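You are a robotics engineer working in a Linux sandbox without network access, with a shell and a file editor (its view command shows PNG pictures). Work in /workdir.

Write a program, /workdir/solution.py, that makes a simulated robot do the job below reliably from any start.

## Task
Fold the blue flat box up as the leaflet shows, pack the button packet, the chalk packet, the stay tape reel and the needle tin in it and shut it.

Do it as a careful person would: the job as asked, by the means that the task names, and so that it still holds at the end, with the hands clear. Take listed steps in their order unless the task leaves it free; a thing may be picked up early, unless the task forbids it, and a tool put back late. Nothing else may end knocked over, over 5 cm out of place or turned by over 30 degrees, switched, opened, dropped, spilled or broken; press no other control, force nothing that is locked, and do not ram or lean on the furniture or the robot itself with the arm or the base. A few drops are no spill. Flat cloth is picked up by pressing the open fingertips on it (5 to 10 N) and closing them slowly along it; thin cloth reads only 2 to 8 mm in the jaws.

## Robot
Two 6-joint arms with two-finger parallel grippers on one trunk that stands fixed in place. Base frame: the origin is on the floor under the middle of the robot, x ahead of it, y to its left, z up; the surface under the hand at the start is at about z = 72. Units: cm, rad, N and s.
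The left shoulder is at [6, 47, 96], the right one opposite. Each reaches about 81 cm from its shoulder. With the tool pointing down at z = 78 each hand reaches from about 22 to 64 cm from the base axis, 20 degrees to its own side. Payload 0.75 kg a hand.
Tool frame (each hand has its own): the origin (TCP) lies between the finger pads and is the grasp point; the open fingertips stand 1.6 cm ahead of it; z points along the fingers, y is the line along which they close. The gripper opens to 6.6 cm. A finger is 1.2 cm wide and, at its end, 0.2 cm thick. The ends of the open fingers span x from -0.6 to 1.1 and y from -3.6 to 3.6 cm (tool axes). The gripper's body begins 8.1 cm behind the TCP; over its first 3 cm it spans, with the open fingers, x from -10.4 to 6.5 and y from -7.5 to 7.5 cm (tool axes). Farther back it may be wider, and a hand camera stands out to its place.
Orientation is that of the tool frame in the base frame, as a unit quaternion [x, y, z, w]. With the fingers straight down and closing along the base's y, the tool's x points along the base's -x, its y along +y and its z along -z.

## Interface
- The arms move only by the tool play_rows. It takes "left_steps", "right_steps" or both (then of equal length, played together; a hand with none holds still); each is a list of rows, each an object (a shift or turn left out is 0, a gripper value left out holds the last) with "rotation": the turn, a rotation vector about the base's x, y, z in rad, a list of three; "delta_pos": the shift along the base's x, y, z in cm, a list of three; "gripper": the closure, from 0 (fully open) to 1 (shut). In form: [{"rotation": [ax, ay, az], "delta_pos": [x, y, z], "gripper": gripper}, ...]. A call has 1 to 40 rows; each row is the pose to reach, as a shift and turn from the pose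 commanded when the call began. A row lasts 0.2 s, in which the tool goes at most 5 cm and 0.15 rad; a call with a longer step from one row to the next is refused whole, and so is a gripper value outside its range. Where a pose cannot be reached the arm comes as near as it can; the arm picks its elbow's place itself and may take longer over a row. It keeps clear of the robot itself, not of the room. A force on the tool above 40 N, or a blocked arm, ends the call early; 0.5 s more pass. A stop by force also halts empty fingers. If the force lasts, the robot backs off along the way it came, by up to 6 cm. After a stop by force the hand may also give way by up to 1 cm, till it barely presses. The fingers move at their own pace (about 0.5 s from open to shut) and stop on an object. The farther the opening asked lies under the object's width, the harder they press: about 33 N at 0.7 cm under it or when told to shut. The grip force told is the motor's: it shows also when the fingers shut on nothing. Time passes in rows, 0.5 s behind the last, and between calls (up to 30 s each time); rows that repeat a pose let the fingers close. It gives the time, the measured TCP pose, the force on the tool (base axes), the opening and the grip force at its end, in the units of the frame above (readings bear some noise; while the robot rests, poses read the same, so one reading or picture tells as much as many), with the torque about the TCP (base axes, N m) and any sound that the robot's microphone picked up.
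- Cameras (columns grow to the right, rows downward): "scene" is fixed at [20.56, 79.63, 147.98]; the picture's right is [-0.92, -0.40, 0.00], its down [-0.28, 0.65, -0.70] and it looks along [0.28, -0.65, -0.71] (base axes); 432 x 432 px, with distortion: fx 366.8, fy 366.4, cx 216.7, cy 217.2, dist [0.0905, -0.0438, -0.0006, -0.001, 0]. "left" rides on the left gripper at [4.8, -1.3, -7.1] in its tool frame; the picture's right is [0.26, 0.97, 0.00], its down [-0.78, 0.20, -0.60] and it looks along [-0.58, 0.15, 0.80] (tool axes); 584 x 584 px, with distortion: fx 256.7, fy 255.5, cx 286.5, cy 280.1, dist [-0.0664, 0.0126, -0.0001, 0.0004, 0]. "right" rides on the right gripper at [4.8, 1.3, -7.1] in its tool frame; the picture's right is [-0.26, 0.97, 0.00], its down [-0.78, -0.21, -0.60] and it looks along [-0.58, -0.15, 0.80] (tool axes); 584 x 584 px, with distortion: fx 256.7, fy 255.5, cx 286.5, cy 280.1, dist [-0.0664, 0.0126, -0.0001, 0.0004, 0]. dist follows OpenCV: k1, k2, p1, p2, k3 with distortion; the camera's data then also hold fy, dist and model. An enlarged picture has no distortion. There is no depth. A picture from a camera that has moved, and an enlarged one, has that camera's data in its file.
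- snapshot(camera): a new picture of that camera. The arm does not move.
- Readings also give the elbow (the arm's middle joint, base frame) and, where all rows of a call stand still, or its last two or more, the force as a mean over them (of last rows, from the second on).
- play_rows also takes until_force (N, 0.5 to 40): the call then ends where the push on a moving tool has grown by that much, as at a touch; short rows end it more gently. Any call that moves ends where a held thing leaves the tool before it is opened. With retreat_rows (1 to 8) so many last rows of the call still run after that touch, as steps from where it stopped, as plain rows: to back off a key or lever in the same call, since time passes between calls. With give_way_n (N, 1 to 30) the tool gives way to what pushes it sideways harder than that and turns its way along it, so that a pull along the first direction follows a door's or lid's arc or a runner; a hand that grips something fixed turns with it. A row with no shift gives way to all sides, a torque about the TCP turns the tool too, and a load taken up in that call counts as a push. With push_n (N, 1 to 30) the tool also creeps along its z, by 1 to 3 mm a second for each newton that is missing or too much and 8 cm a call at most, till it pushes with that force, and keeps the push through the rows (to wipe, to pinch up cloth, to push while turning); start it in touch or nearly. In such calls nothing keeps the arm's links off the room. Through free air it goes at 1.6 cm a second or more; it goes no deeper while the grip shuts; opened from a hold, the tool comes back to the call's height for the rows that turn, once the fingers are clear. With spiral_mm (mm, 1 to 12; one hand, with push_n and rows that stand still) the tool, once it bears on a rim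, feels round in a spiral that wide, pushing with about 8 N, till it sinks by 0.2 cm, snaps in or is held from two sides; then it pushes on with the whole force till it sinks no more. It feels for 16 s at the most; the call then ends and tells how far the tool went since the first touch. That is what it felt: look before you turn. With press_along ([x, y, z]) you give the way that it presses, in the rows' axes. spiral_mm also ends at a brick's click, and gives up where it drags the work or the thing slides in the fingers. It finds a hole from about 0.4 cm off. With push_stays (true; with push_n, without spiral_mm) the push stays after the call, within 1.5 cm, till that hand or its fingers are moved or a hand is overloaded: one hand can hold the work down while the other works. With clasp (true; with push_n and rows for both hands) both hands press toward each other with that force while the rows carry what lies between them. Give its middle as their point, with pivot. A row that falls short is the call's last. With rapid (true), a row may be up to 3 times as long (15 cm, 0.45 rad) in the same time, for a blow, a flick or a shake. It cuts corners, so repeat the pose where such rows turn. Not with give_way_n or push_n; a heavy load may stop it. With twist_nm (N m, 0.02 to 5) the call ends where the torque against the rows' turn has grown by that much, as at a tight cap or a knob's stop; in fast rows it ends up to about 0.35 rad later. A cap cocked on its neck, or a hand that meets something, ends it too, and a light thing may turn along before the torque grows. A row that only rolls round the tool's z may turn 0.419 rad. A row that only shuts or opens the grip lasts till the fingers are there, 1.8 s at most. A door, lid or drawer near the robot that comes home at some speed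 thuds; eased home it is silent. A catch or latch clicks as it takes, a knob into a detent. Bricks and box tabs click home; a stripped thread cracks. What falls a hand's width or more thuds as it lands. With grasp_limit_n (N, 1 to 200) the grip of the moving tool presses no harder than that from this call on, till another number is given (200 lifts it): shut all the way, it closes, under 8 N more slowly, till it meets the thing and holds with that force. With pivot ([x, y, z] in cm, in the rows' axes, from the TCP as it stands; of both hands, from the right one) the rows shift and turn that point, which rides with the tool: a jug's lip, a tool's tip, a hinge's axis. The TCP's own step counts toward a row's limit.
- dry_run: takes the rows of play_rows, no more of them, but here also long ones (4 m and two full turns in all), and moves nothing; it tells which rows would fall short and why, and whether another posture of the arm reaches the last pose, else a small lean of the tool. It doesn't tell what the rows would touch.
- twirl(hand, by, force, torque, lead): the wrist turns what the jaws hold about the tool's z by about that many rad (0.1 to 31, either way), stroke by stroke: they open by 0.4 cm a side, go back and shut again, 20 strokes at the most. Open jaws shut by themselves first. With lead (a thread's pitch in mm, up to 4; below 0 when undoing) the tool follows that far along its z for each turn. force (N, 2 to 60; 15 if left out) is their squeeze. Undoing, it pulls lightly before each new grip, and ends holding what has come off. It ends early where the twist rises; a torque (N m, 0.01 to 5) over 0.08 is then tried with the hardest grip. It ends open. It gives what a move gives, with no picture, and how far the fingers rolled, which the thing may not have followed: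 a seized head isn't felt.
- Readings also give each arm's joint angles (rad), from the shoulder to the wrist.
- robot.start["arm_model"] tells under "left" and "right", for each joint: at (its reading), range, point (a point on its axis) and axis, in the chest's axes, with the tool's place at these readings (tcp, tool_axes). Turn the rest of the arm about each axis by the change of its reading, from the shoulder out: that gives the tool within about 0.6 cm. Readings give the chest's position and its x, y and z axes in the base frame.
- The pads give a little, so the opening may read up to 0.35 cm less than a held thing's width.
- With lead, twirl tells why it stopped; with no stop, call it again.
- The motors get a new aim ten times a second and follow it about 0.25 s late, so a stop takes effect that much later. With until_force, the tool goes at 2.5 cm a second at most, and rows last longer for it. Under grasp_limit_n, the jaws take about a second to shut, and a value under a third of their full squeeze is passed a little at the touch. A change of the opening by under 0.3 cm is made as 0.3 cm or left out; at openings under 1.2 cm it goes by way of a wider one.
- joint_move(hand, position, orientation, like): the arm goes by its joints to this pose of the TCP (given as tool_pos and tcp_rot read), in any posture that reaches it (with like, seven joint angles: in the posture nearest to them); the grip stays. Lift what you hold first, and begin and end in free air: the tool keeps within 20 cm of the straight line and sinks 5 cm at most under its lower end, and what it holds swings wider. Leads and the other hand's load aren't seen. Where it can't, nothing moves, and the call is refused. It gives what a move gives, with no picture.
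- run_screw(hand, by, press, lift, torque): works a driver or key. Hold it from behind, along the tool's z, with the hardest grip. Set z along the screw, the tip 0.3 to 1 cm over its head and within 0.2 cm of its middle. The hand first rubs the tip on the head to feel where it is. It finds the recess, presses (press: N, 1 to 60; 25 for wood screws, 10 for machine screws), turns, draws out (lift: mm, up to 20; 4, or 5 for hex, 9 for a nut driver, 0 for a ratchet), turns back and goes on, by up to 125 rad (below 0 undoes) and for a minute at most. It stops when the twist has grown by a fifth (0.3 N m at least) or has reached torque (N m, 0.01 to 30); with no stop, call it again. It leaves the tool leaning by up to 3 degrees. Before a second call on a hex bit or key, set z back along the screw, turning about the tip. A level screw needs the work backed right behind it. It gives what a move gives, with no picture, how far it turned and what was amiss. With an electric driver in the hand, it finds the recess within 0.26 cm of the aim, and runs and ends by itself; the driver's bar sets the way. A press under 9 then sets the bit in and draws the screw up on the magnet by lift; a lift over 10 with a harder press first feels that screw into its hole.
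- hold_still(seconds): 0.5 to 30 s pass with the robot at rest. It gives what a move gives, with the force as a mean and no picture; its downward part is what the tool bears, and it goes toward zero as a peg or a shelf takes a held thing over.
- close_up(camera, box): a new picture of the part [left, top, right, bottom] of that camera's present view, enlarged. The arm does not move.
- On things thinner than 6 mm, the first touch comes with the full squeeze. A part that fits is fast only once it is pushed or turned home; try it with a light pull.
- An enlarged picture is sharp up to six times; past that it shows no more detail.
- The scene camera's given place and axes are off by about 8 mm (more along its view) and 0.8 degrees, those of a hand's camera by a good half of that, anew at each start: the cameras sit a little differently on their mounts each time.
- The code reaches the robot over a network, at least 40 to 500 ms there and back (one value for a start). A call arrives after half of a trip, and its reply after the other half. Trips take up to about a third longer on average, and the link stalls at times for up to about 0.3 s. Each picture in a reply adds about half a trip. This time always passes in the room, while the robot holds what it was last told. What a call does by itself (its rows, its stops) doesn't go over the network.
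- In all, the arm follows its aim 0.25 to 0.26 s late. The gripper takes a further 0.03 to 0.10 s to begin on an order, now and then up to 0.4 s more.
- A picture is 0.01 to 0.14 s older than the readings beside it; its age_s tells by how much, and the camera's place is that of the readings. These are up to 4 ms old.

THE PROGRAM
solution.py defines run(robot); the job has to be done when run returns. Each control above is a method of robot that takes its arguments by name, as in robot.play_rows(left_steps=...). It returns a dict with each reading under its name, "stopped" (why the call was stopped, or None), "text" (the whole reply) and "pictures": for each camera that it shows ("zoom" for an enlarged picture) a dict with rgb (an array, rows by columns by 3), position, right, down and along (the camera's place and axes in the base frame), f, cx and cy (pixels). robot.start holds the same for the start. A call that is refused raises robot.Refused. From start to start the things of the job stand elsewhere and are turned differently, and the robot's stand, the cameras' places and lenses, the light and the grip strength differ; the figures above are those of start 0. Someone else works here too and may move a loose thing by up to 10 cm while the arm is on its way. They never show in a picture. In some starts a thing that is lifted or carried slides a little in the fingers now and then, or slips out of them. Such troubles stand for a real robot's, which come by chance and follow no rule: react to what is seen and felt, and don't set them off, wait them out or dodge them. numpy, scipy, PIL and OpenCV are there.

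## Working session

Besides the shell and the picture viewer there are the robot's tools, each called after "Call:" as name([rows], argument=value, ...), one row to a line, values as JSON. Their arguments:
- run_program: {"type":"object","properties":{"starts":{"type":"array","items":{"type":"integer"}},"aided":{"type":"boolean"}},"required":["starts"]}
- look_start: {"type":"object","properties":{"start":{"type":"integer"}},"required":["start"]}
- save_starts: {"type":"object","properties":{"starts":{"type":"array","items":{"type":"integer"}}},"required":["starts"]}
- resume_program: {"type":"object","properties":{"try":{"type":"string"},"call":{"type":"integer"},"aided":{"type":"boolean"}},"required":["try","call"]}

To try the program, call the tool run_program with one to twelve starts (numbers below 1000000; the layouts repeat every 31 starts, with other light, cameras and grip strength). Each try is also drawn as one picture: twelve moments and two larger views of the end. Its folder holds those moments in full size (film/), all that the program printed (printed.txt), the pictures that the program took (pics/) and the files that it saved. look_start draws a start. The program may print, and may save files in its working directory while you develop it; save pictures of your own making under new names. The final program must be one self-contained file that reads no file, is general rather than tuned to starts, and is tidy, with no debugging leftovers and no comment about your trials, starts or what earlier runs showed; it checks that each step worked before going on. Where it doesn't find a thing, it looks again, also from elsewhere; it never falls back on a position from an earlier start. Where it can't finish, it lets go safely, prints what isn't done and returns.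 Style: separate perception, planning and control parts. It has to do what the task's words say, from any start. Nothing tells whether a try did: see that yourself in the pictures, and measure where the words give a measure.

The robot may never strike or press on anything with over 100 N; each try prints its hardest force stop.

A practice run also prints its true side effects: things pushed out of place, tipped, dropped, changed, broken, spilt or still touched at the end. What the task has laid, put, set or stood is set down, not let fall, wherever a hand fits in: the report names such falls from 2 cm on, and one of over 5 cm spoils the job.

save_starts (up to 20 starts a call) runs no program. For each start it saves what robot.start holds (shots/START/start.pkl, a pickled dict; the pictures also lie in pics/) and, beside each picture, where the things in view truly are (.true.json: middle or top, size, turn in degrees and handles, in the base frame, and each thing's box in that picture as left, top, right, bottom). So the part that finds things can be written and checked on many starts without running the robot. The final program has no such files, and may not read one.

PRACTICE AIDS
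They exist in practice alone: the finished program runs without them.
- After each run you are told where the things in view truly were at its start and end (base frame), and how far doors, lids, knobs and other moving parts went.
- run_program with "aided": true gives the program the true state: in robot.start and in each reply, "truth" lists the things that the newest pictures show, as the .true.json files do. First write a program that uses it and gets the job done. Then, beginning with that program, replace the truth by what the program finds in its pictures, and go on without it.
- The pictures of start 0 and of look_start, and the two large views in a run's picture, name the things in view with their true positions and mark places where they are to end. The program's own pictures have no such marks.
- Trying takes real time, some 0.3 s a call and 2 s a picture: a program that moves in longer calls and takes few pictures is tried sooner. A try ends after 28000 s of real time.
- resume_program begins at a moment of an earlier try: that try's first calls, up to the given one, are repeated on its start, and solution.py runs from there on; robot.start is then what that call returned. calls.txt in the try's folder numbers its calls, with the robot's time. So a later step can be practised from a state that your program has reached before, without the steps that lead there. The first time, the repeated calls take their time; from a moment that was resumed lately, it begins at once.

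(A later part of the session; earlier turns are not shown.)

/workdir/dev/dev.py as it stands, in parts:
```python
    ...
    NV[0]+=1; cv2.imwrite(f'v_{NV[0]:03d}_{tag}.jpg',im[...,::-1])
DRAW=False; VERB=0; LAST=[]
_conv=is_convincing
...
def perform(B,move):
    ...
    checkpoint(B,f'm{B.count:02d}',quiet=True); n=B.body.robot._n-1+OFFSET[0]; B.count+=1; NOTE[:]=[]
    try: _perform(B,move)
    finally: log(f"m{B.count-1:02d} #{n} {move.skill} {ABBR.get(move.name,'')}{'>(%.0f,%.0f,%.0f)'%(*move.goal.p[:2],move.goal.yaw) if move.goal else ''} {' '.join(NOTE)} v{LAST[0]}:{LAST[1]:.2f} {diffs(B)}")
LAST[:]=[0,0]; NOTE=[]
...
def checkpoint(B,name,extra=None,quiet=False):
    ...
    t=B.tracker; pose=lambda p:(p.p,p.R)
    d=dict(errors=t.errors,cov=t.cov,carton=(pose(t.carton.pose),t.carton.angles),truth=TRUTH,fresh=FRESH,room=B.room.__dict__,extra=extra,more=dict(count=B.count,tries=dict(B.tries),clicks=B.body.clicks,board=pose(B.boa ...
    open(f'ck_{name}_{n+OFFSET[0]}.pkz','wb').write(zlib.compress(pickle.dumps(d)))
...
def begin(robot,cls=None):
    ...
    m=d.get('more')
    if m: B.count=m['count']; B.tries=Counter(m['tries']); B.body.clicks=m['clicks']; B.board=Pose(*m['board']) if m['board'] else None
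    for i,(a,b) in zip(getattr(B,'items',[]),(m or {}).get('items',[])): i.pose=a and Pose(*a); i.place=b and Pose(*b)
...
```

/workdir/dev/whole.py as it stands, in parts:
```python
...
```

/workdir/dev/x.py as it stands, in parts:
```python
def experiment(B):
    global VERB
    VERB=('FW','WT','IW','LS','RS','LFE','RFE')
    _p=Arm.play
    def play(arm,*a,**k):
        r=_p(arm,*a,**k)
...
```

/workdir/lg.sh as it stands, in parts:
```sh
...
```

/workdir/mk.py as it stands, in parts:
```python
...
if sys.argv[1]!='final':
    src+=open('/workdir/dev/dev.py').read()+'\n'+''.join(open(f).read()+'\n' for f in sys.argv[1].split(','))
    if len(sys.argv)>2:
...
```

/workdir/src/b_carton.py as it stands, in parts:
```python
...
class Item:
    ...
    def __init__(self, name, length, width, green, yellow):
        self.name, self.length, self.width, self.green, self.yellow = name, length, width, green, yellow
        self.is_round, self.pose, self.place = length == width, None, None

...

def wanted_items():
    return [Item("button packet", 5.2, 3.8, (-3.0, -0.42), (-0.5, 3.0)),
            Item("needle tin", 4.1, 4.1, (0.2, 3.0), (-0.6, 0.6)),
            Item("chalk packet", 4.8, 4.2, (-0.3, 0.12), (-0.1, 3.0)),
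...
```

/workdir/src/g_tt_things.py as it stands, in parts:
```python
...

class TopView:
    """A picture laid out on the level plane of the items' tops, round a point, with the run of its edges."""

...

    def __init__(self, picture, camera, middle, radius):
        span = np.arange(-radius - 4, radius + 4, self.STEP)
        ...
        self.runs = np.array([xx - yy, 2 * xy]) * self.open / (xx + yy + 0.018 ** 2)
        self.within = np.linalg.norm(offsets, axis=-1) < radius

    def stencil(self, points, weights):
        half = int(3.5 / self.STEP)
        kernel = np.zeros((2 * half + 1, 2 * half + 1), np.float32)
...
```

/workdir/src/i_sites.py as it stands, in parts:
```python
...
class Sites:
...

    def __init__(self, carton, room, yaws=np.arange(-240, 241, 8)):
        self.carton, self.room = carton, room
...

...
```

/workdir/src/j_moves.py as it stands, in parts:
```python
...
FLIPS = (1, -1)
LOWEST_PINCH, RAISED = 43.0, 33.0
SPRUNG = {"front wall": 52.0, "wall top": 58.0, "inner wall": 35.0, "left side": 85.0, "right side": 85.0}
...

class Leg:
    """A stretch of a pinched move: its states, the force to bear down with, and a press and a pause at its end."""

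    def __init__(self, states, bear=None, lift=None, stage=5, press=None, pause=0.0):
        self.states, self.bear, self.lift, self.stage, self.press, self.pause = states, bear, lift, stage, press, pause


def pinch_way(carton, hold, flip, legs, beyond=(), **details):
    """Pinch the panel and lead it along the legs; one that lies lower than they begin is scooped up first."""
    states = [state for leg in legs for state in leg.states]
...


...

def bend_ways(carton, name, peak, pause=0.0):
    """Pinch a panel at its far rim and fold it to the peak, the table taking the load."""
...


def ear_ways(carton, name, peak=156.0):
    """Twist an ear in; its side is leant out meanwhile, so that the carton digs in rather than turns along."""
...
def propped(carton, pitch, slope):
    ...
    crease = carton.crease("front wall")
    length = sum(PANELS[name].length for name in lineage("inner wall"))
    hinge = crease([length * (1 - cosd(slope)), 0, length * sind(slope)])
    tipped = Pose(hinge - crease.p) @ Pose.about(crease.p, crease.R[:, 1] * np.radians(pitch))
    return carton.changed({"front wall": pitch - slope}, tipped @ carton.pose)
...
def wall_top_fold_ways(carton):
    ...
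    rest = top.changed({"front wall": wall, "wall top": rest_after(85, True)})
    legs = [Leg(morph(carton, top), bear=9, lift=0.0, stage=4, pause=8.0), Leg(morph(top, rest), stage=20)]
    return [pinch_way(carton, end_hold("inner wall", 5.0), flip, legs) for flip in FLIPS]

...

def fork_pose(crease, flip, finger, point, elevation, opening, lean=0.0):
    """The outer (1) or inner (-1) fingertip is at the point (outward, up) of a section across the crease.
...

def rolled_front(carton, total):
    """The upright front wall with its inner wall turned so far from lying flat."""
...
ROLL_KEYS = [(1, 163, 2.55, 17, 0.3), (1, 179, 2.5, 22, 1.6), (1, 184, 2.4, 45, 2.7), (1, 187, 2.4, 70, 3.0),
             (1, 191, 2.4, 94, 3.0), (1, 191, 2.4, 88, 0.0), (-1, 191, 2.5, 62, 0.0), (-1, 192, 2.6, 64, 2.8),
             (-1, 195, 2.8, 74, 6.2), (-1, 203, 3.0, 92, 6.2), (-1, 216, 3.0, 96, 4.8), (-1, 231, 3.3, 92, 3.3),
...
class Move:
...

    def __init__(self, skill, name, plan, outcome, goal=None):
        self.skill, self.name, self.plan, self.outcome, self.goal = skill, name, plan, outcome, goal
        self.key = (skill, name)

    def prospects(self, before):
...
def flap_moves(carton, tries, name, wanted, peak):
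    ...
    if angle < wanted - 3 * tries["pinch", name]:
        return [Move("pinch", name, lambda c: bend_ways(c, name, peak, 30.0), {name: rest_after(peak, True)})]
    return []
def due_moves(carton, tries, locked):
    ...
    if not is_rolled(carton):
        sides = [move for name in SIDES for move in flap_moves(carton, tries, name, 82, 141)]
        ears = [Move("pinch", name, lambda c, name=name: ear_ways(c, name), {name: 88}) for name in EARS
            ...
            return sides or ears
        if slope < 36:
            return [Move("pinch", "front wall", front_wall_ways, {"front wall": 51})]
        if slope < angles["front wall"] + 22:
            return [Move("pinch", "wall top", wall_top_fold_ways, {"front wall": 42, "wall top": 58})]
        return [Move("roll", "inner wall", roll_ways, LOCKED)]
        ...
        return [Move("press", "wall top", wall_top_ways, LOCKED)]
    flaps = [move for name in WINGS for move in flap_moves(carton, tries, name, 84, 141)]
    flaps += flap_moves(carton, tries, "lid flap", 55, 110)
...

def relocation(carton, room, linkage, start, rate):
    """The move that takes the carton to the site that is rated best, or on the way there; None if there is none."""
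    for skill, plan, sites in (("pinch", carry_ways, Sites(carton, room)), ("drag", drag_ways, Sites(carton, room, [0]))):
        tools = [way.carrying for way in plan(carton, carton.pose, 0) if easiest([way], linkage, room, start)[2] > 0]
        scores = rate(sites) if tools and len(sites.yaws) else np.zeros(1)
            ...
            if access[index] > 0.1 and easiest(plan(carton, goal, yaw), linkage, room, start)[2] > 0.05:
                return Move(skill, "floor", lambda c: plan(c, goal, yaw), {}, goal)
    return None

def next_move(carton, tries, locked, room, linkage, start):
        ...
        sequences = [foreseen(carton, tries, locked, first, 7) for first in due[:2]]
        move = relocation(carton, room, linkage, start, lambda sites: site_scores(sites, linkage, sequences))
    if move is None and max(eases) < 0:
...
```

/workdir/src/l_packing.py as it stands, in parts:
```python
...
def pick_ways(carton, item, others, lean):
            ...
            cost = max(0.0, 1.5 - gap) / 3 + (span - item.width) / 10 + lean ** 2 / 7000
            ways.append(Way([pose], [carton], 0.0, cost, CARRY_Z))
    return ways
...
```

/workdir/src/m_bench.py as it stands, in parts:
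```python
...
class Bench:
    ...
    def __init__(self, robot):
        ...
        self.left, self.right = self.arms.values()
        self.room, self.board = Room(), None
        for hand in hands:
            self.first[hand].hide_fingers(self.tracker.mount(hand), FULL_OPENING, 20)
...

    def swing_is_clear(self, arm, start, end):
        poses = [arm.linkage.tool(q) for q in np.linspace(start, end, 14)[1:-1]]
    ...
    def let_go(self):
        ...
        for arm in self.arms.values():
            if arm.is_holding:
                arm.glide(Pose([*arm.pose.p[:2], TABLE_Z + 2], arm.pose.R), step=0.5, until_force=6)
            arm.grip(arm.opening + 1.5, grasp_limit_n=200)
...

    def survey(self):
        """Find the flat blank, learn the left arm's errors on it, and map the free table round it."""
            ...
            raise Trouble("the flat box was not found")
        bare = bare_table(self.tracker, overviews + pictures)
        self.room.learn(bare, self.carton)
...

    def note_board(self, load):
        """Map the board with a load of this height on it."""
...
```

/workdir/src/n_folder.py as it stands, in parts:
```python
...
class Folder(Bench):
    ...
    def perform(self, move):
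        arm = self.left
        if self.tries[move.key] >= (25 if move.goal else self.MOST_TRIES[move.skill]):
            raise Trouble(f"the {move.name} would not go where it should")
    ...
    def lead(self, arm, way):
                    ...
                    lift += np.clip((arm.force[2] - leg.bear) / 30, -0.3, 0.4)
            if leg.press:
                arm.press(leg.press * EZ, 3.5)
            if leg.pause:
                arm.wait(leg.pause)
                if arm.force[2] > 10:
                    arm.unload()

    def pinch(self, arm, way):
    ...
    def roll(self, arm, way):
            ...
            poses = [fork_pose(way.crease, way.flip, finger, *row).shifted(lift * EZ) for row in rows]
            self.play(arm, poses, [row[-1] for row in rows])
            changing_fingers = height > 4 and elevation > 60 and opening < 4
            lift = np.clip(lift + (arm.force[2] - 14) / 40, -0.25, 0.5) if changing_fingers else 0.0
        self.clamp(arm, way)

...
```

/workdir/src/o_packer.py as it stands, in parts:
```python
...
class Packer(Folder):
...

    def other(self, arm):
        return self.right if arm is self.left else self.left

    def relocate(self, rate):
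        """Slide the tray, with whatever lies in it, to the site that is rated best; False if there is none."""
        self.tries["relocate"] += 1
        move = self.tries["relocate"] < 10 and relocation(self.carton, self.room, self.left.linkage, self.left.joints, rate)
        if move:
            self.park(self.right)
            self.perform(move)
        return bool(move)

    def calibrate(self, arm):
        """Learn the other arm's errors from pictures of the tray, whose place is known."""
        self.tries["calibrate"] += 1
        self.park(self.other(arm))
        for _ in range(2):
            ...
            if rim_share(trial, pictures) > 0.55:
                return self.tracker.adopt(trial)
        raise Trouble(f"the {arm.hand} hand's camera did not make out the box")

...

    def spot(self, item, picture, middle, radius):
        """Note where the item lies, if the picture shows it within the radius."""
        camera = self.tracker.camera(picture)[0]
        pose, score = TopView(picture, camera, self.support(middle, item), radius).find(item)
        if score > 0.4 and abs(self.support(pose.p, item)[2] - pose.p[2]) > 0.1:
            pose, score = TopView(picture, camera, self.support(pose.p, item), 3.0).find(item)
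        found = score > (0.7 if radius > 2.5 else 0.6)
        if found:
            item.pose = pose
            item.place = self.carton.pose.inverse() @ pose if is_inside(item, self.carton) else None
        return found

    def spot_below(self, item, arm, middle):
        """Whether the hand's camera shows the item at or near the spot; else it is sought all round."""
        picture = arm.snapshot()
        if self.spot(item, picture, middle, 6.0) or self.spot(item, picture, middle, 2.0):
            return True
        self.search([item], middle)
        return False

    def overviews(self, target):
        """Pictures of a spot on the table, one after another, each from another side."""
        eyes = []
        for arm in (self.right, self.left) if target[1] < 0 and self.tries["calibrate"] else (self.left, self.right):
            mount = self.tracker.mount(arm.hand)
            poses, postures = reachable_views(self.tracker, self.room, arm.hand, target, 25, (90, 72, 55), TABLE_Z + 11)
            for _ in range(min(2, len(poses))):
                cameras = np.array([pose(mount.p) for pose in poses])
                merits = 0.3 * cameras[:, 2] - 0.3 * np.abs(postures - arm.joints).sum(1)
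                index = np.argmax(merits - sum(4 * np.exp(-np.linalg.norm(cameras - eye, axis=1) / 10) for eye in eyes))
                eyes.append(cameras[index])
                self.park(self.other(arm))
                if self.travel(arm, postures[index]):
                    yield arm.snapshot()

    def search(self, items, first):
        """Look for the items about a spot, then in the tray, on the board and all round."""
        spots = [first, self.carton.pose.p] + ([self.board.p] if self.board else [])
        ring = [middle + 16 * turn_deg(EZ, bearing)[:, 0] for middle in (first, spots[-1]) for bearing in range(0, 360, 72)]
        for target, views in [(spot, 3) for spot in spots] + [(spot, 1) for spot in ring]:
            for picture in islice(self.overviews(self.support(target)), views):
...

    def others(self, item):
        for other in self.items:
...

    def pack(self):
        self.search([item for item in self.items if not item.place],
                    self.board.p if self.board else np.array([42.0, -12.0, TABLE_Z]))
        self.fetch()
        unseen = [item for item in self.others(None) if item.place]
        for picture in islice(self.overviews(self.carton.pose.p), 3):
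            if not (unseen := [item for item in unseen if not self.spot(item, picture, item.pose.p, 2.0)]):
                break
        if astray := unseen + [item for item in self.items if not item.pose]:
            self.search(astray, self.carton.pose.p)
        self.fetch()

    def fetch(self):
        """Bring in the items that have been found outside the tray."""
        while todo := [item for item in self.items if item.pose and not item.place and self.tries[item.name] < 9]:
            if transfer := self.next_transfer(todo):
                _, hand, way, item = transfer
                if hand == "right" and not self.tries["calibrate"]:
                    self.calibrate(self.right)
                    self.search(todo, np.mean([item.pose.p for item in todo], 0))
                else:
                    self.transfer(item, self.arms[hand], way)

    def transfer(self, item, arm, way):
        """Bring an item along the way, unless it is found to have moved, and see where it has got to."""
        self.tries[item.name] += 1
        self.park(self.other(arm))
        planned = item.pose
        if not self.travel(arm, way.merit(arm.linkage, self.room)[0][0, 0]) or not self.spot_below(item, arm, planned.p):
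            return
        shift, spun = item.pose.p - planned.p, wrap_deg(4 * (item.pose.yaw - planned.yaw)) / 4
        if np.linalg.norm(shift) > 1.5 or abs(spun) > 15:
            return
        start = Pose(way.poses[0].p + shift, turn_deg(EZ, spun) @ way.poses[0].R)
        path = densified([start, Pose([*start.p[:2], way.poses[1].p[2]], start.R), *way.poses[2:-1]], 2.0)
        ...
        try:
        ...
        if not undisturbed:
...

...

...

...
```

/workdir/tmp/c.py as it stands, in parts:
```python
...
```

```bash
cd /workdir; python3 tmp/c.py 80s71 m15 353 368; for r in 080_start63 080_start74 080_start79 079_start68 079_start72 070_start62 070_start67; do echo $r; ./lg.sh $r 120 | grep "pinch FW\|pinch WT\|roll IW" | head -4; done
```

```text
353 snaps 0 tip [ -5.94 -11.06  14.22] el 71 F [1. 0. 3.] w 6.56 g 0 
354 play_ 4 tip [  0.2  -14.81   8.65] el 52 F [ 1. -1.  1.] w 2.02 g 0 
355 play_ 2 tip [ -0.   -14.06   8.2 ] el 51 F [ 2. -1.  1.] w 2.02 g 0 
356 play_ 2 tip [ -0.04 -13.94   8.13] el 52 F [ 2. -1. -0.] w 2.02 g 0 
357 play_ 7 tip [  0.2  -10.47   4.28] el 52 F [ 1. -2.  2.] w 2.02 g 0 
358 play_ 4 tip [  0.11 -10.31   3.87] el 52 F [ 3. -2.  3.] w 0.22 g 33 
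359 play_ 5 tip [ -0.05 -10.22   3.65] el 78 F [ 4. -3.  4.] w 0.23 g 34 
360 play_ 5 tip [-0.08 -9.88  3.88] el 74 F [ 6. -1.  2.] w 0.22 g 33 
361 play_ 5 tip [ 0.2  -9.67  4.34] el 48 F [-1.  0.  5.] w 0.22 g 33 
362 play_ 4 tip [-0.1  -9.83  3.89] el 27 F [-3. -1.  9.] w 0.22 g 33 
363 hold_ 0 tip [-0.08 -9.84  3.87] el 27 F [-3. -0.  7.] w 0.22 g 33 
364 play_ 9 tip [-0.66 -9.58  2.22] el 82 F [-3.  0. -0.] w 0.22 g 34 
365 play_ 3 tip [-0.64 -9.57  2.25] el 82 F [-2.  1. -1.] w 2.22 g 0 
366 play_ 4 tip [-0.67 -9.1   8.13] el 82 F [-1. -0. -3.] w 2.22 g 0 
367 play_ 4 tip [-0.25 -8.48 11.6 ] el 82 F [-1. -0. -3.] w 6.6 g 0 
368 joint 0 tip [ -4.09 -11.38  16.61] el 62 F [-4.  3.  0.] w 6.6 g 0 
080_start63
m14 #327 pinch FW e(1,0.77) v2:0.92 (34.2,49.9,-158)[-0.0,-0.1,-0] FW53 LS85 LFE85 LBE92/89 RS80 RFE85 
m15 #353 pinch WT e(1,0.9) v2:0.88 (34.8,48.3,-158)[0.0,-0.1,-0] FW43 WT57 LS84 LFE87 LBE92/89 RS81 RFE87 
m16 #373 roll IW e(1,0.76) v2:0.95 (34.6,48.3,-157)[0.0,0.0,-0] WT90/81 IW90/98 
080_start74
m14 #321 pinch FW e(4,0.58) v2:0.92 (36.0,38.7,-27)[0.2,0.1,0] FW52 LS79 LFE85 RS84 RFE84 
m15 #346 pinch WT e(0,0.96) v2:0.84 (36.5,40.1,-28)[0.2,0.2,-0] FW41 WT57 LS80 LFE86 RS84 RFE85 
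m16 #367 roll IW e(0,0.72) v2:0.93 (36.1,40.4,-29)[0.1,0.2,-0] WT90/80 IW90/99 
080_start79
m17 #385 pinch FW e(4,0.67) v2:0.92 (38.4,42.0,-29)[0.3,-0.3,-0] FW54 LS81 LFE87 RS82 RFE89 
m18 #410 pinch WT e(0,0.96) v2:0.87 (39.0,43.7,-28)[0.3,-0.3,-1] FW42 WT56 LS81 LFE86 RS82 RFE88 
m19 #430 roll IW e(0,0.62) v2:0.93 (38.9,44.0,-28)[0.4,-0.1,-1] WT90/80 IW90/99 
079_start68
m14 #329 pinch FW e(4,0.42) v2:0.89 (47.5,43.9,-62)[0.1,-0.0,-0] FW53 LS82 LFE88 RS86 RFE89 RBE88/86
m15 #354 pinch WT e(0,0.33) v2:0.88 (48.6,45.0,-62)[0.1,-0.0,-0] FW44 WT55 LS82 LFE89 RS87 
m17 #392 roll IW e(0,0.74) v2:0.88 (38.7,39.6,-14)[0.1,-0.1,0] WT90/78 IW90/100 
079_start72
m17 #381 pinch FW e(1,0.56) v2:0.88 (33.9,48.0,-177)[-0.3,0.2,0] FW52 LS82 LFE85 RS83 RFE88 RBE86/84
m18 #407 pinch WT e(1,0.89) v2:0.83 (33.7,46.2,-176)[-0.3,0.2,0] FW53/41 WT18/59 LS83 LFE85 RS83 RFE88 
m19 #428 pinch WT e(1,0.92) MISHAP:take/pinch v2:0.80 (33.8,44.3,-176)[-0.3,0.2,-0] FW53/44 WT20/59 LS83 LFE85 LBE85/82 
m20 #443 pinch WT e(1,0.89) MISHAP:take/pinch v2:0.87 (33.9,42.6,-176)[-0.4,0.1,-0] FW46 WT58 LS83 LFE85 RS83 RFE89 
070_start62
m12 #286 pinch FW e(1, 0.6) v2:0.89 (35.2,44.3,-175)[0.2,0.3,0] FW52 LS82 LFE88 RS79 RFE87 
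m13 #311 pinch WT e(1, 0.92) v2:0.88 (35.2,43.6,-175)[0.2,0.3,-0] FW52/43 WT37/51 LS81 LFE88 LBE92/90 RS79 RFE88 
m14 #332 roll IW e(1, 0.8) v2:0.93 (35.5,43.6,-173)[0.2,0.3,0] WT90/78 IW90/101 LBE93/90 RBE90/87
070_start67
m16 #360 pinch FW e(1, 0.45) v2:0.92 (40.3,35.3,5)[0.4,0.4,0] FW52 LS85 LFE88 RS80 RFE87 
m17 #384 pinch WT e(0, 0.64) v2:0.89 (39.3,37.1,6)[0.3,0.5,1] FW43 WT57 LS86 LFE88 RS81 RFE88 
m18 #405 roll IW e(0, 0.87) MISHAP:roll/perform v2:0.92 (38.7,39.9,5)[0.4,0.4,1] FW53 WT53/59 IW17/11 LS86/84 RS84 RFE89
m19 #431 roll IW e(0, 0.87) MISHAP:roll/perform v2:0.92 (37.6,42.8,5)[0.4,0.4,1] FW53 WT54/59 IW16/11 LS86/84 RS84 RFE89
```

```bash
cd /workdir; ./lg.sh 080_start74 170 | grep -v " spot " | tail -32; ./lg.sh 080_start63 170 | grep -v " spot " | tail -26
```

```text
m10 #238 pinch LBE e(0,0.38) v2:0.93 (37.7,50.8,-77)[0.1,0.1,0] LS79 LFE82 RS84
m11 #260 pinch RFE e(0,0.99) v2:0.92 (39.7,50.5,-85)[0.2,0.2,0] LS79 LFE81 RS82 RFE78
m12 #282 pinch RBE e(1,0.48) v2:0.88 (39.3,49.9,-84)[0.1,0.1,0] LS79 LFE82 RS84 RFE80 
m13 #304 pinch >(36,38,-28) e(3,0.73) v2:0.92 (36.2,38.6,-28)[0.2,0.2,-0] LS80 LFE80? RS84 RFE78 
m14 #321 pinch FW e(4,0.58) v2:0.92 (36.0,38.7,-27)[0.2,0.1,0] FW52 LS79 LFE85 RS84 RFE84 
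m15 #346 pinch WT e(0,0.96) v2:0.84 (36.5,40.1,-28)[0.2,0.2,-0] FW41 WT57 LS80 LFE86 RS84 RFE85 
   ! 400 play_rows  ['heard: click, click']
m16 #367 roll IW e(0,0.72) v2:0.93 (36.1,40.4,-29)[0.1,0.2,-0] WT90/80 IW90/99 
m17 #408 press WT e(0,1.0) v2:0.90 (36.1,40.5,-29)[0.1,0.1,-0] LS90 
m18 #427 pry LLW e(1,0.76) v2:0.90 (36.3,40.4,-29)[0.2,0.1,1] LS90 LLW19 
m19 #454 pry LLW e(1,0.71) v2:0.89 (36.7,40.1,-29)[0.1,0.1,0] LS90 LLW37 
m20 #479 pinch LLW e(1,0.4) v2:0.89 (36.8,40.5,-29)[0.2,0.1,0] LS90 LLW84 
m21 #499 pry RLW e(1,0.69) v2:0.91 (36.5,40.3,-28)[0.1,0.2,0] LS90 LLW85 RLW11
m22 #522 pry RLW e(1,0.81) v2:0.92 (36.0,40.4,-27)[0.1,0.2,-0] LS90 LLW85 RLW42
m23 #548 pinch RLW e(4,0.6) v2:0.92 (36.2,40.7,-26)[0.2,0.1,-0] LS90 LLW86 RLW84
m24 #566 pry FLAP e(0,0.97) v2:0.90 (36.2,40.6,-26)[0.1,0.2,1] FLAP7 LLW85 RLW84
m25 #587 pry FLAP e(0,0.98) v2:0.91 (35.9,40.0,-25)[0.1,0.2,0] FLAP31? LLW85 RLW86
m26 #612 pry FLAP e(0,0.98) v2:0.94 (34.7,38.4,-25)[0.2,0.0,-0] FLAP44/41 LLW85 RLW85
m27 #632 pinch FLAP e(5,0.72) v2:0.88 (34.4,38.0,-25)[0.1,0.1,0] FLAP66 LLW85 RLW85
m28 #651 pinch BW e(0,0.22) v2:0.86 (34.7,38.5,-26)[0.2,0.2,0] BW39 FLAP64 LLW85 RLW84
checkpoint folded 676
t29 #709 chalk packet left lean 0 e0.37 to [3.9 3.6 0.1]
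    e(0,0.22) T(40.0,40.5,73.1 y64 t0) (34.8,38.5,-26)[0.1,0.2,0] BW39 FLAP64? LLW85? RLW84
t30 #730 needle tin left lean 15 e0.66 to [-3.9 -2.2  0.2]
    e(0,0.22) T(30.6,38.6,73.1 y112 t0) (34.7,38.5,-26)[0.2,0.2,0] BW39 FLAP64? LLW85? RLW84?
t31 #751 stay tape reel left lean 15 e0.66 to [ 3.9 -2.2  0.2]
     T(24.3,1.1,73.6 y-101 t0) (34.7,38.5,-26)[0.2,0.2,0] BW39? FLAP64? LLW85? RLW84?
#755 LET GO the stay tape reel cannot be brought to the box
#797 LET GO the stay tape reel cannot be brought to the box
#839 LET GO the stay tape reel cannot be brought to the box
TROUBLE the stay tape reel cannot be brought to the box
end #881 clock 1803.0 real 2787
    e(4,0.66) e(1,0.6) 132/65 132/65 132/65 132/65? 85/65? 83/64 MISHAP:see_lid/see_lid
    v6:0.62 BW28 LID14 FLAP59 | BW=27 LID=15 FLAP=61 LLW=77 RLW=85 (26.1,-4.2,-43)[-0.5,-0.2,-0] FW
   ! 962 play_rows stopped in row 2 (left hand): the force on the tool passed its limit at 45 N (the readings are from after the stop); the commanded pose is now the meas
m45 #956 drag >(35,3,-43) e(1,0.37) MISHAP:play/drag v2:0.85 (26.2,-4.6,-43)[-0.5,-0.2,-0] BW27 LID16 FLAP60 LLW79 RLW85
   ! 978 play_rows stopped in row 2 (left hand): the force on the tool passed its limit at 47 N (the readings are from after the stop); the commanded pose is now the meas
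m46 #971 drag >(35,3,-43) e(1,0.32) MISHAP:play/drag v2:0.85 (26.3,-4.8,-43)[-0.5,-0.2,-0] BW26 LID16 FLAP60 LLW76 RLW85
   ! 994 play_rows stopped in row 2 (left hand): the force on the tool passed its limit at 44 N (the readings are from after the stop); the commanded pose is now the meas
m47 #987 drag >(35,3,-43) e(1,0.29) MISHAP:play/drag v2:0.84 (26.4,-5.3,-42)[-0.5,-0.2,-1] BW27 LID16 FLAP60 LLW76 RLW84
   ! 1010 play_rows stopped in row 2 (left hand): the force on the tool passed its limit at 45 N (the readings are from after the stop); the commanded pose is now the mea
m48 #1003 drag >(35,3,-42) e(1,0.21) MISHAP:play/drag v2:0.84 (26.5,-5.6,-42)[-0.4,-0.2,-1] BW27 LID16 FLAP60 LLW77 RLW84
m49 #1019 drag >(35,3,-42) e(1,0.17) v2:0.85 (33.9,3.4,-40)[-0.4,-0.3,-1] BW28 LID16 FLAP62 LLW77 RLW85
c50 #1044 close right
   #1063 see ['133:0.66+0.21'] BW28 LID16 FLAP62 | BW=91 LID=42 FLAP=61 LLW=76 RLW=85
    e(4,0.6) e(10,0.85) 132/61 132/61 MISHAP:see_lid/see_lid
    v2:0.80 BW45 LID23 FLAP59 | BW=47 LID=22 FLAP=61 LLW=76 RLW=85 (27.6,-1.3,-35)[-0.5,-0.2,-0] FW
   ! 1081 play_rows stopped in row 2 (left hand): the force on the tool passed its limit at 44 N (the readings are from after the stop); the commanded pose is now the mea
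m51 #1074 drag >(32,4,-35) e(1,0.48) MISHAP:play/drag v2:0.80 (27.8,-2.1,-34)[-0.4,-0.2,-1] BW45 LID23 FLAP59 LLW76 RLW85
   ! 1097 play_rows stopped in row 2 (left hand): the force on the tool passed its limit at 44 N (the readings are from after the stop); the commanded pose is now the mea
m52 #1090 drag >(32,4,-34) e(1,0.37) MISHAP:play/drag v2:0.79 (28.1,-2.6,-34)[-0.4,-0.2,-1] BW45 LID22 FLAP60 LLW77 RLW85
   ! 1113 play_rows stopped in row 2 (left hand): the force on the tool passed its limit at 41 N (the readings are from after the stop); the commanded pose is now the mea
m53 #1106 drag >(32,4,-34) e(1,0.29) MISHAP:play/drag v2:0.79 (28.3,-3.1,-35)[-0.4,-0.1,-0] BW44 LID22 FLAP60 LLW77 RLW85
#1121 LET GO no place was found for the box that both hands reach
#1132 LET GO no place was found for the box that both hands reach
#1144 LET GO no place was found for the box that both hands reach
TROUBLE the lid would not stay down
end #1155 clock 2523.9 real 3579
```

```bash
cd /workdir; cat tmp/sub.py; cat > tmp/e1.py <<'EOF'
exec(open('/workdir/tmp/sub.py').read())
# ---- survey and overviews
f='src/m_bench.py'
sub(f,'''        self.room, self.board = Room(), None
''','''        self.room, self.board, self.taught = Room(), None, [self.left]
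''')
sub(f,'''    def swing_is_clear(self''','''    def other(self, arm):
        return self.right if arm is self.left else self.left

    def swing_is_clear(self''')
sub(f,'''    def survey(self):''','''    def overviews(self, target, arms):
        """Pictures of a spot on the table, one after another, each from another side."""
        eyes = []
        for arm in arms:
            mount = self.tracker.mount(arm.hand)
            poses, postures = reachable_views(self.tracker, self.room, arm.hand, target, 25, (90, 72, 55), TABLE_Z + 11)
            for _ in range(min(2, len(poses))):
                cameras = np.array([pose(mount.p) for pose in poses])
                merits = 0.3 * cameras[:, 2] - 0.3 * np.abs(postures - arm.joints).sum(1)
                index = np.argmax(merits - sum(4 * np.exp(-np.linalg.norm(cameras - eye, axis=1) / 10) for eye in eyes))
                eyes.append(cameras[index])
                self.park(self.other(arm))
                if self.travel(arm, postures[index]):
                    yield arm.snapshot()

    def survey(self):''')
between(f,'''        bare = bare_table(self.tracker, overviews + pictures)''','''    def note_board''','''        self.map_table(overviews + pictures)
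        self.map_table([*overviews, *pictures, *self.overviews(self.supply, [self.left])])

    def map_table(self, pictures):
        bare = bare_table(self.tracker, pictures)
        self.room.learn(bare, self.carton)
        self.board = find_board(self.tracker, pictures, bare)
        self.note_board(ITEM_HEIGHT + 0.5)

    @property
    def supply(self):
        """Where to look first for the items: on the board, else on the table's other half."""
        return self.board.p if self.board else np.array([*SEARCH_SPOTS[-1], TABLE_Z])

''')
# ---- wings, wall top, front wall, roll
f='src/j_moves.py'
sub(f,'LOWEST_PINCH, RAISED = 43.0, 33.0','LOWEST_PINCH, STEEPEST_PINCH, RAISED = 43.0, 141.0, 33.0\nNUDGE_OPENING = 1.3')
between(f,'class Leg:','def pinch_way','''class Leg:
    """A stretch of a pinched move: its states, the force to bear down with, and a nudge, a press and a pause at its end."""

    def __init__(self, states, bear=None, lift=None, stage=5, nudge=None, press=None, pause=0.0):
        self.states, self.bear, self.lift, self.stage = states, bear, lift, stage
        self.nudge, self.press, self.pause = nudge, press, pause


''')
src=open(f).read()
a=src.index('def fork_pose'); b=src.index('def rolled_front'); fork=src[a:b]
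open(f,'w').write(src[:a]+src[b:])
between(f,'def bend_ways','def ear_ways',fork+'''def bend_ways(carton, name, peak):
    """Pinch a panel at its far rim and fold it to the peak, the table taking the load.

    Past the steepest pinch the fingers open a little and the outer one nudges it on.
    """
    top = carton.changed({name: min(peak, STEEPEST_PINCH)})
    rest = carton.changed({name: max(carton.angles[name], rest_after(peak, True), LOWEST_PINCH)})
    point = 2.6 * np.array([cosd(peak), sind(peak)]) + CARD / 2 * np.array([sind(peak), -cosd(peak)])
    ways = []
    for hold, entry, cost in entries(name, carton.angles[name]):
        for flip in FLIPS:
            nudge = fork_pose(carton.crease(name), flip, 1, point, 50, NUDGE_OPENING)
            ending = {"nudge": nudge, "press": 9} if peak > STEEPEST_PINCH else {}
            legs = [Leg(morph(carton.changed({name: entry}), top), bear=6, pause=30.0, **ending),
                    Leg(morph(top, rest), bear=5, stage=20)]
            ways.append(pinch_way(carton, hold, flip, legs, cost=cost))
    return ways


''')
sub(f,'lambda c: bend_ways(c, name, peak, 30.0)','lambda c: bend_ways(c, name, peak)')
sub(f,'flap_moves(carton, tries, name, 82, 141)','flap_moves(carton, tries, name, 82, STEEPEST_PINCH)')
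sub(f,'flap_moves(carton, tries, name, 84, 141)','flap_moves(carton, tries, name, 91, 156)')
sub(f,'Leg(morph(top, rest), stage=20)]\n    return [pinch_way(carton, end_hold("inner wall", 5.0)','Leg(morph(top, rest), lift=0.7, stage=20)]\n    return [pinch_way(carton, end_hold("inner wall", 5.0)')
sub(f,'{"front wall": 42, "wall top": 58}','{"front wall": 48, "wall top": 58}')
sub(f,'''    length = sum(PANELS[name].length for name in lineage("inner wall"))
    hinge = crease([length * (1 - cosd(slope)), 0, length * sind(slope)])
''','''    length = sum(PANELS[name].length for name in lineage("inner wall" if carton.angles["wall top"] < 30 else "front wall"))
    hinge = crease([length * (1 - cosd(max(slope, 0))), 0, length * sind(max(slope, 0))])
''')
sub(f,'        if slope < 36:\n','        if angles["front wall"] < 34:\n')
sub(f,'(1, 191, 2.4, 94, 3.0), (1, 191, 2.4, 88, 0.0)','(1, 191, 2.4, 101, 3.0), (1, 191, 2.4, 97, 0.0)')
sub(f,'''    def __init__(self, skill, name, plan, outcome, goal=None):
        self.skill, self.name, self.plan, self.outcome, self.goal = skill, name, plan, outcome, goal
        self.key = (skill, name)
''','''    def __init__(self, skill, name, plan, outcome, goal=None, hand="left"):
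        self.skill, self.name, self.plan, self.outcome, self.goal = skill, name, plan, outcome, goal
        self.key, self.hand = (skill, name), hand
''')
sub(f,'''def relocation(carton, room, linkage, start, rate):
    """The move that takes the carton to the site that is rated best, or on the way there; None if there is none."""
    for skill, plan, sites in (("pinch", carry_ways, Sites(carton, room)), ("drag", drag_ways, Sites(carton, room, [0]))):
''','''def relocation(carton, room, hand, linkage, start, rate):
    """The move that takes the carton to the site that is rated best, or on the way there; None if there is none."""
    means = [("pinch", carry_ways, np.arange(-240, 241, 8))] + [("drag", drag_ways, [0])] * (not is_rolled(carton))
    for skill, plan, yaws in means:
        sites = Sites(carton, room, yaws)
''')
sub(f,'{}, goal)\n','{}, goal, hand)\n')
sub(f,'relocation(carton, room, linkage, start, lambda','relocation(carton, room, "left", linkage, start, lambda')
sub('src/i_sites.py','def __init__(self, carton, room, yaws=np.arange(-240, 241, 8)):','def __init__(self, carton, room, yaws):')
f='src/n_folder.py'
sub(f,'''        arm = self.left
        if self.tries[move.key]''','''        arm = self.arms[move.hand]
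        self.park(self.other(arm))
        if self.tries[move.key]''')
sub(f,'''            if leg.press:
                arm.press(leg.press * EZ, 3.5)
            if leg.pause:
                arm.wait(leg.pause)
                if arm.force[2] > 10:
                    arm.unload()
''','''            held = arm.pose
            if leg.nudge:
                self.play(arm, [leg.nudge.shifted(lift * EZ)] * 3, NUDGE_OPENING)
            if leg.press:
                arm.press(leg.press * EZ, 3.5)
            if leg.pause:
                arm.wait(leg.pause)
                if arm.force[2] > 10:
                    arm.unload()
            if leg.nudge:
                self.play(arm, [held] * 3 + [held], [NUDGE_OPENING] * 3 + [0.0])
''')
sub(f,'''            self.play(arm, poses, [row[-1] for row in rows])
''','''            self.play(arm, poses, [row[-1] for row in rows])
            if opening == 0 and arm.opening > 0.12:
                raise Mishap
''')
# ---- items
f='src/b_carton.py'
sub(f,'self.is_round, self.pose, self.place = length == width, None, None','self.is_round, self.pose, self.place, self.failed_grips = length == width, None, None, []')
sub(f,'''def wanted_items():
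''','''def wanted_items():
    """Those with a strong colour come first: under glare they may pass for the pale ones, but not the other way round."""
''')
f='src/g_tt_things.py'
sub(f,'def __init__(self, picture, camera, middle, radius):','def __init__(self, picture, camera, middle, radius, taken):')
sub(f,'''        self.within = np.linalg.norm(offsets, axis=-1) < radius
''','''        self.within = np.linalg.norm(offsets, axis=-1) < radius
        for point in taken:
            self.within &= ~same_spot(middle + offsets, point)
''')
sub(f,'class TopView:','''def same_spot(a, b):
    """Whether two items could not both stand at these points."""
    return (np.abs((a - b)[..., 2]) < 1.0) & (np.linalg.norm(a - b, axis=-1) < 3.0)


class TopView:''')
f='src/l_packing.py'
sub(f,'''            ways.append(Way([pose], [carton], 0.0, cost, CARRY_Z))''','''            cost += 0.4 * sum(abs(pose.R[:, 1] @ across) > 0.8 for across in item.failed_grips)
            ways.append(Way([pose], [carton], 0.0, cost, CARRY_Z))''')
f='src/o_packer.py'
between(f,'    def other(self, arm):','    def calibrate','''    def relocate(self, rate):
        """Slide the tray, with whatever lies in it, to the site that is rated best; False if there is none."""
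        self.tries["relocate"] += 1
        for arm in self.taught if self.tries["relocate"] < 10 else []:
            if move := relocation(self.carton, self.room, arm.hand, arm.linkage, arm.joints, rate):
                self.perform(move)
                return True
        return False

''')
sub(f,'''        self.tries["calibrate"] += 1
''','')
sub(f,'''                return self.tracker.adopt(trial)
''','''                self.taught.append(arm)
                return self.tracker.adopt(trial)
''')
between(f,'    def spot(self','    def others(self','''    def spot(self, item, picture, middle, radius):
        """Note where the item lies, if the picture shows it within the radius; a paler item taken to be there is not."""
        camera, rank = self.tracker.camera(picture)[0], self.items.index(item)
        taken = [other.pose.p for other in self.others(item) if other in self.items[:rank]]
        pose, score = TopView(picture, camera, self.support(middle, item), radius, taken).find(item)
        if score > 0.4 and abs(self.support(pose.p, item)[2] - pose.p[2]) > 0.1:
            pose, score = TopView(picture, camera, self.support(pose.p, item), 3.0, taken).find(item)
        if score < (0.7 if radius > 2.5 else 0.6):
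            return False
        item.pose = pose
        item.place = self.carton.pose.inverse() @ pose if is_inside(item, self.carton) else None
        for other in self.others(item):
            if same_spot(other.pose.p, pose.p):
                other.pose = other.place = None
        return True

    def spot_near(self, item, picture, middle):
        """Whether the picture shows the item at or near the spot; else it is sought all round."""
        if self.spot(item, picture, middle, 6.0) or self.spot(item, picture, middle, 2.0):
            return True
        self.search([item], middle)
        return False

    def views_of(self, target):
        return self.overviews(target, [self.right, self.left] if target[1] < 0 and self.right in self.taught
                              else [self.left, self.right])

    def search(self, items, first):
        """Look for these items anew, and for any others not yet found: about a spot, in the tray, on the board, all round."""
        for item in items:
            item.pose = item.place = None
        spots = [first, self.carton.pose.p, self.supply]
        ring = [middle + 16 * turn_deg(EZ, bearing)[:, 0] for middle in (first, spots[-1]) for bearing in range(0, 360, 72)]
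        for target, views in [(spot, 3) for spot in spots] + [(spot, 1) for spot in ring]:
            for picture in islice(self.views_of(self.support(target)), views):
                for item in self.items:
                    if not item.pose:
                        self.spot(item, picture, target, 15.0)
                if all(item.pose for item in self.items):
                    return

    def loose_items(self):
        return [item for item in self.items if item.pose and not item.place]

''')
between(f,'    def pack(self):','        start = Pose(way.poses[0].p + shift','''    def pack(self):
        self.search(self.loose_items(), self.supply)
        self.fetch()
        unseen = [item for item in self.others(None) if item.place]
        for picture in islice(self.views_of(self.carton.pose.p), 3):
            if not (unseen := [item for item in unseen if item.pose and not self.spot(item, picture, item.pose.p, 2.0)]):
                break
        if unseen or not all(item.pose for item in self.items):
            self.search(unseen, self.carton.pose.p)
        self.fetch()
        if missing := [item.name for item in self.items if not item.place]:
            raise Trouble(f"the {missing[0]} is not in the box")

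    def fetch(self):
        """Bring in the items that have been found outside the tray."""
        while todo := [item for item in self.loose_items() if self.tries[item.name] < 12]:
            if transfer := self.next_transfer(todo):
                _, hand, way, item = transfer
                if self.arms[hand] in self.taught:
                    self.transfer(item, self.arms[hand], way)
                else:
                    self.calibrate(self.arms[hand])
                    self.search(todo, np.mean([item.pose.p for item in todo], 0))

    def lies_as_planned(self, item, arm):
        """Whether the hand's camera shows the item, and those beside it, about where they were."""
        picture, before = arm.snapshot(), {other: other.pose for other in self.loose_items()}
        if not self.spot_near(item, picture, item.pose.p):
            return False
        for other, pose in before.items():
            if other is not item and other.pose:
                self.spot(other, picture, pose.p, 6.0)
        return all(other.pose and np.linalg.norm(other.pose.p - pose.p) < 1.5 for other, pose in before.items())

    def transfer(self, item, arm, way):
        """Bring an item along the way, unless something is found to have moved, and see where it has got to."""
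        self.tries[item.name] += 1
        self.park(self.other(arm))
        planned = item.pose
        if not self.travel(arm, way.merit(arm.linkage, self.room)[0][0, 0]) or not self.lies_as_planned(item, arm):
            return
        shift, spun = item.pose.p - planned.p, wrap_deg(4 * (item.pose.yaw - planned.yaw)) / 4
        if abs(spun) > 15:
            return
''')
sub(f,'''            self.pick(arm, start.shifted(-0.4 * EZ * self.tries["missed", item.name]))
''','''            self.pick(arm, item, start)
''')
between(f,'''        try:
            self.pick(''','''        if arm.is_holding:
            self.put_back''','''        with suppress(Mishap):
            self.pick(arm, item, start)
            self.play(arm, path + path[-1:] * 2, holding=True)
            if undisturbed := self.glance(arm, 1.5):
                self.set_down(arm, self.carton.pose @ place)
''')
sub(f,'''        self.spot_below(item, arm, released)
        if not undisturbed:
            self.look([self.carton], 5, 20, {})
''','''        self.spot_near(item, arm.snapshot(), released)
        if not undisturbed:
            self.look([self.carton], 5, 20, {})
        if not item.place:
            self.search(self.loose_items(), self.supply)
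''')
between(f,'    def pick(self','    def set_down','''    def pick(self, arm, item, pose):
        """Grip an item lightly, with the fingertips just off the ground; lower if they have closed above it before."""
        if self.lower(arm, pose.shifted(-0.4 * EZ * min(2, self.tries["empty", item.name]))):
            if arm.force[2] > 4:
                arm.glide(arm.loaded(arm.force).shifted(0.6 * EZ))
            self.play(arm, [arm.pose] * 3, 0.0, grasp_limit_n=10)
            if 3.2 < arm.opening < 5.6:
                return
            self.tries["empty", item.name] += arm.opening < 3.2
            arm.grip(FULL_OPENING, grasp_limit_n=200)
        item.failed_grips.append(pose.R[:, 1])
        raise Mishap

''')
sub(f,'''            if not self.tries["calibrate"]:
''','''            if self.right not in self.taught:
''')
sub(f,'''            if not self.behind.glide(*path, step=0.7, rest=3):
                raise Mishap
''','''            if not self.behind.glide(*path, step=0.7, rest=3) or self.behind.force[2] > 11:
                self.behind.unload()
                raise Mishap
''')
# dev
f='dev/dev.py'
sub(f,"clicks=B.body.clicks,","clicks=B.body.clicks,taught=len(B.taught),")
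sub(f,"B.body.clicks=m['clicks'];","B.body.clicks=m['clicks']; B.taught=[B.left,B.right][:m.get('taught',1+bool(m['tries'].get('calibrate')))];")
EOF
python3 tmp/e1.py && ./mk.py final && python3 -c "import solution" && python3 -m pyflakes solution.py; grep -n "spot_below\|calibrate\"" src/*.py
```

```text
def sub(f,a,b,n=1):
    f='/workdir/src/'+f if '/' not in f else f
    s=open(f).read(); assert s.count(a)>=1,(f,a); open(f,'w').write(s.replace(a,b) if n==0 else s.replace(a,b,n))
def between(f,a,b,new):
    f='/workdir/src/'+f if '/' not in f else f
    s=open(f).read(); i=s.index(a); j=s.index(b,i) if b else len(s); open(f,'w').write(s[:i]+new+s[j:])
python3.13: No module named pyflakes
```

```bash
cd /workdir; cat > tmp/e2.py <<'EOF'
exec(open('/workdir/tmp/sub.py').read())
f='src/o_packer.py'
between(f,'        for target, views in [(spot, 3)','    def loose_items','''        views = ((picture, target) for targets, count in ((spots, 3), (ring, 1)) for target in targets
                 for picture in islice(self.views_of(self.support(target)), count))
        while not all(item.pose for item in self.items) and (view := next(views, None)):
            for item in self.items:
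                if not item.pose:
                    self.spot(item, *view, 15.0)

''')
between(f,'        unseen = [item for item in self.others(None) if item.place]','        self.fetch()\n        if missing','        self.recount()\n')
sub(f,'    def fetch(self):','''    def recount(self):
        """See that the packed items that lie open to view are still there; one that shows nowhere else is taken to be."""
        unseen = {item: item.pose for item in self.others(None)
                  if item.place and self.support(item.pose.p, item)[2] < item.pose.p[2] + 1}
        for picture in islice(self.views_of(self.carton.pose.p), 3):
            if not (unseen := {item: pose for item, pose in unseen.items() if not self.spot(item, picture, pose.p, 2.0)}):
                break
        self.search(unseen, self.carton.pose.p)
        for item, pose in unseen.items():
            if not item.pose:
                item.pose, item.place = pose, self.carton.pose.inverse() @ pose

    def fetch(self):''')
sub(f,'''            self.search(self.loose_items(), self.supply)

    def lower''','''            self.search([other for other in self.loose_items() if other is not item], self.supply)

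    def lower''')
sub(f,'self.behind.force[2] > 11','self.behind.force[2] > 13')
f='dev/dev.py'
sub(f,'''    try: _perform(B,move)
''','''    global VERB
    VERB={'wall top':('FW','WT'),'inner wall':('FW','WT','IW'),'left lid wing':('LLW',),'right lid wing':('RLW',)}.get(move.name,0) if DETAIL and move.skill in('pinch','roll') else 0
    try: _perform(B,move)
''')
sub(f,'''    finally: log(f"m{B.count-1:02d}''','''    finally: VERB=0; log(f"m{B.count-1:02d}''')
sub(f,'DRAW=False;','DETAIL=True; DRAW=False;')
EOF
python3 tmp/e2.py && ./mk.py dev/pk.py,dev/whole.py && python3 -c "import solution" ; sed -n 1,60p tmp/t.py | cut -c1-220
```

```text
import zlib,pickle,glob,sys,types,json,time
exec(''.join(open(f).read() for f in sorted(glob.glob('/workdir/src/*.py'))))
np.set_printoptions(precision=2,suppress=True,linewidth=190)
def bench(run,name):
    r=(str(run).split('s')+['*'])[:2]
    f=glob.glob(f'/workdir/runs/{int(r[0]):03d}_start{r[1]}/ck_{name}_*.pk?')[0]; d=open(f,'rb').read(); d=pickle.loads(d if f[-1]=='l' else zlib.decompress(d)); B=Job(types.SimpleNamespace(start=d['start']))
    B.body.readings.update(d['readings']); t=B.tracker; t.errors=d['errors']; t.cov=d['cov']; t.carton=Carton(Pose(*d['carton'][0]),d['carton'][1]); B.room.__dict__.update(d['room']); B.extra=d['extra']; m=d.get('more')
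    if m: B.tries=Counter(m['tries']); B.body.clicks=m['clicks']; B.board=Pose(*m['board']) if m['board'] else None
    for i,(a,b) in zip(B.items,(m or {}).get('items',[])): i.pose=a and Pose(*a); i.place=b and Pose(*b)
    return B
def shot(s):
    st=pickle.load(open(f'/workdir/shots/{s}/start.pkl','rb')); B=Job(types.SimpleNamespace(start=st)); T={}
    for f in glob.glob(f'/workdir/shots/{s}/pics/*.true.json'):
        d=json.load(open(f)); d=d if isinstance(d,list) else d.get('things',d)
        for t in d: T[t['name']]=t
    b=T['blue flat box']; B.tracker.carton=Carton.on_table(*b['centre'][:2],b['yaw']); B.T=T
    B.room.learn(bare_table(B.tracker,[B.first['scene']]),B.carton); return B
def survey_pics(run):
    r=(str(run).split('s')+['*'])[:2]
    return [Picture(c,d,j) for c,j,d in pickle.load(open(glob.glob(f'/workdir/runs/{int(r[0]):03d}_start{r[1]}/pics.pkl')[0],'rb'))]
def truth(s):
    T={}
    for f in glob.glob(f'/workdir/shots/{s}/pics/*.true.json'):
        d=json.load(open(f)); d=d if isinstance(d,list) else d.get('things',d)
        for t in d: T[t['name']]=t
    return T
def topview(a): return np.ascontiguousarray(a[::-1,::-1].swapaxes(0,1)[::1,:])
def layout(s):
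    B=shot(s); T=B.T; bd=T.get('trimmings board') or dict(centre=np.mean([T[n]['centre'] for n in('button packet','chalk packet')],0),yaw=T['chalk packet']['yaw']); P=Pose(bd['centre'],turn_deg(EZ,bd['yaw'])); e=B.room.e
    bare=bare_table(B.tracker,[B.first['scene']])|np.uint8((GRID_X>e)&(GRID_X<max(64,e+43))&(GRID_Y<50)&(GRID_Y>bd['centre'][1]-14))
    bare[covered_cells([P(rectangle(17,17))])>0]=0; B.room=Room(); B.room.learn(bare,B.carton); B.board=P; B.note_board(2.2); return B

def rdir(run):
    r=(str(run).split('s')+['*'])[:2]; return glob.glob(f'/workdir/runs/{int(r[0]):03d}_start{r[1]}')[0]
def calls(run): return pickle.load(open(rdir(run)+'/calls.pkl','rb'))
def load_pic(f,cam,j):
    d=json.load(open(f[:-3]+'json')); d['rgb']=cv2.imread(f)[...,::-1].copy(); return Picture(cam,d,j)
def run_pics(run,lo,hi,B=None):
    "pictures of calls lo..hi (calls.txt numbering), fingers hidden if B is given"
    fs=[f for f in sorted(glob.glob(rdir(run)+'/pics/*.png'),key=lambda f:int(f.split('/')[-1].split('_')[0])) if not f.split('/')[-1].startswith('000')]; out=[]; R={}; k=0
    for n,(c,a,r) in enumerate(calls(run),1):
        R.update(r)
        if c in('snapshot','close_up'):
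            if lo<=n<=hi:
                cam=a['camera']; p=load_pic(fs[k],cam,None if cam=='scene' else np.array(R[cam+'_joint angles'])[JOINTS]); p.n=n; p.file=fs[k]
                if cam!='scene':
                    p.opening=R[cam+'_grip_width']
                    if B: p.hide_fingers(B.tracker.mount(cam),p.opening,6)
                out.append(p)
            k+=1
    return out
def first_pics(run,B):
    o=[load_pic(rdir(run)+f'/pics/000_{c}.png',c,None if c=='scene' else B.first[c].joints) for c in('scene','left')]; o[1].hide_fingers(B.tracker.mount('left'),6.6,20); return o
def draw(pic,tr,carton=None):
    im=pic.rgb.copy(); cam=tr.camera(pic)[0]; ch,pts,J,e=edge_evidence(pic,cam,carton or tr.carton,3)
    for uv,m in zip(pic.project(pts,cam),e): cv2.circle(im,tuple(int(v) for v in uv*16),24,(255,255,0) if abs(m)<2.5 else (255,0,0),-1,cv2.LINE_AA,4)
    return im
def sheet(ims,c=4,s=400):
    ims=[cv2.resize(np.uint8(i),(s,s),interpolation=cv2.INTER_AREA) for i in ims]; ims+=[ims[0]*0]*(-len(ims)%c)
    cv2.imwrite('/workdir/tmp/s.png',np.vstack([np.hstack(ims[i:i+c]) for i in range(0,len(ims),c)])[...,::-1])
```

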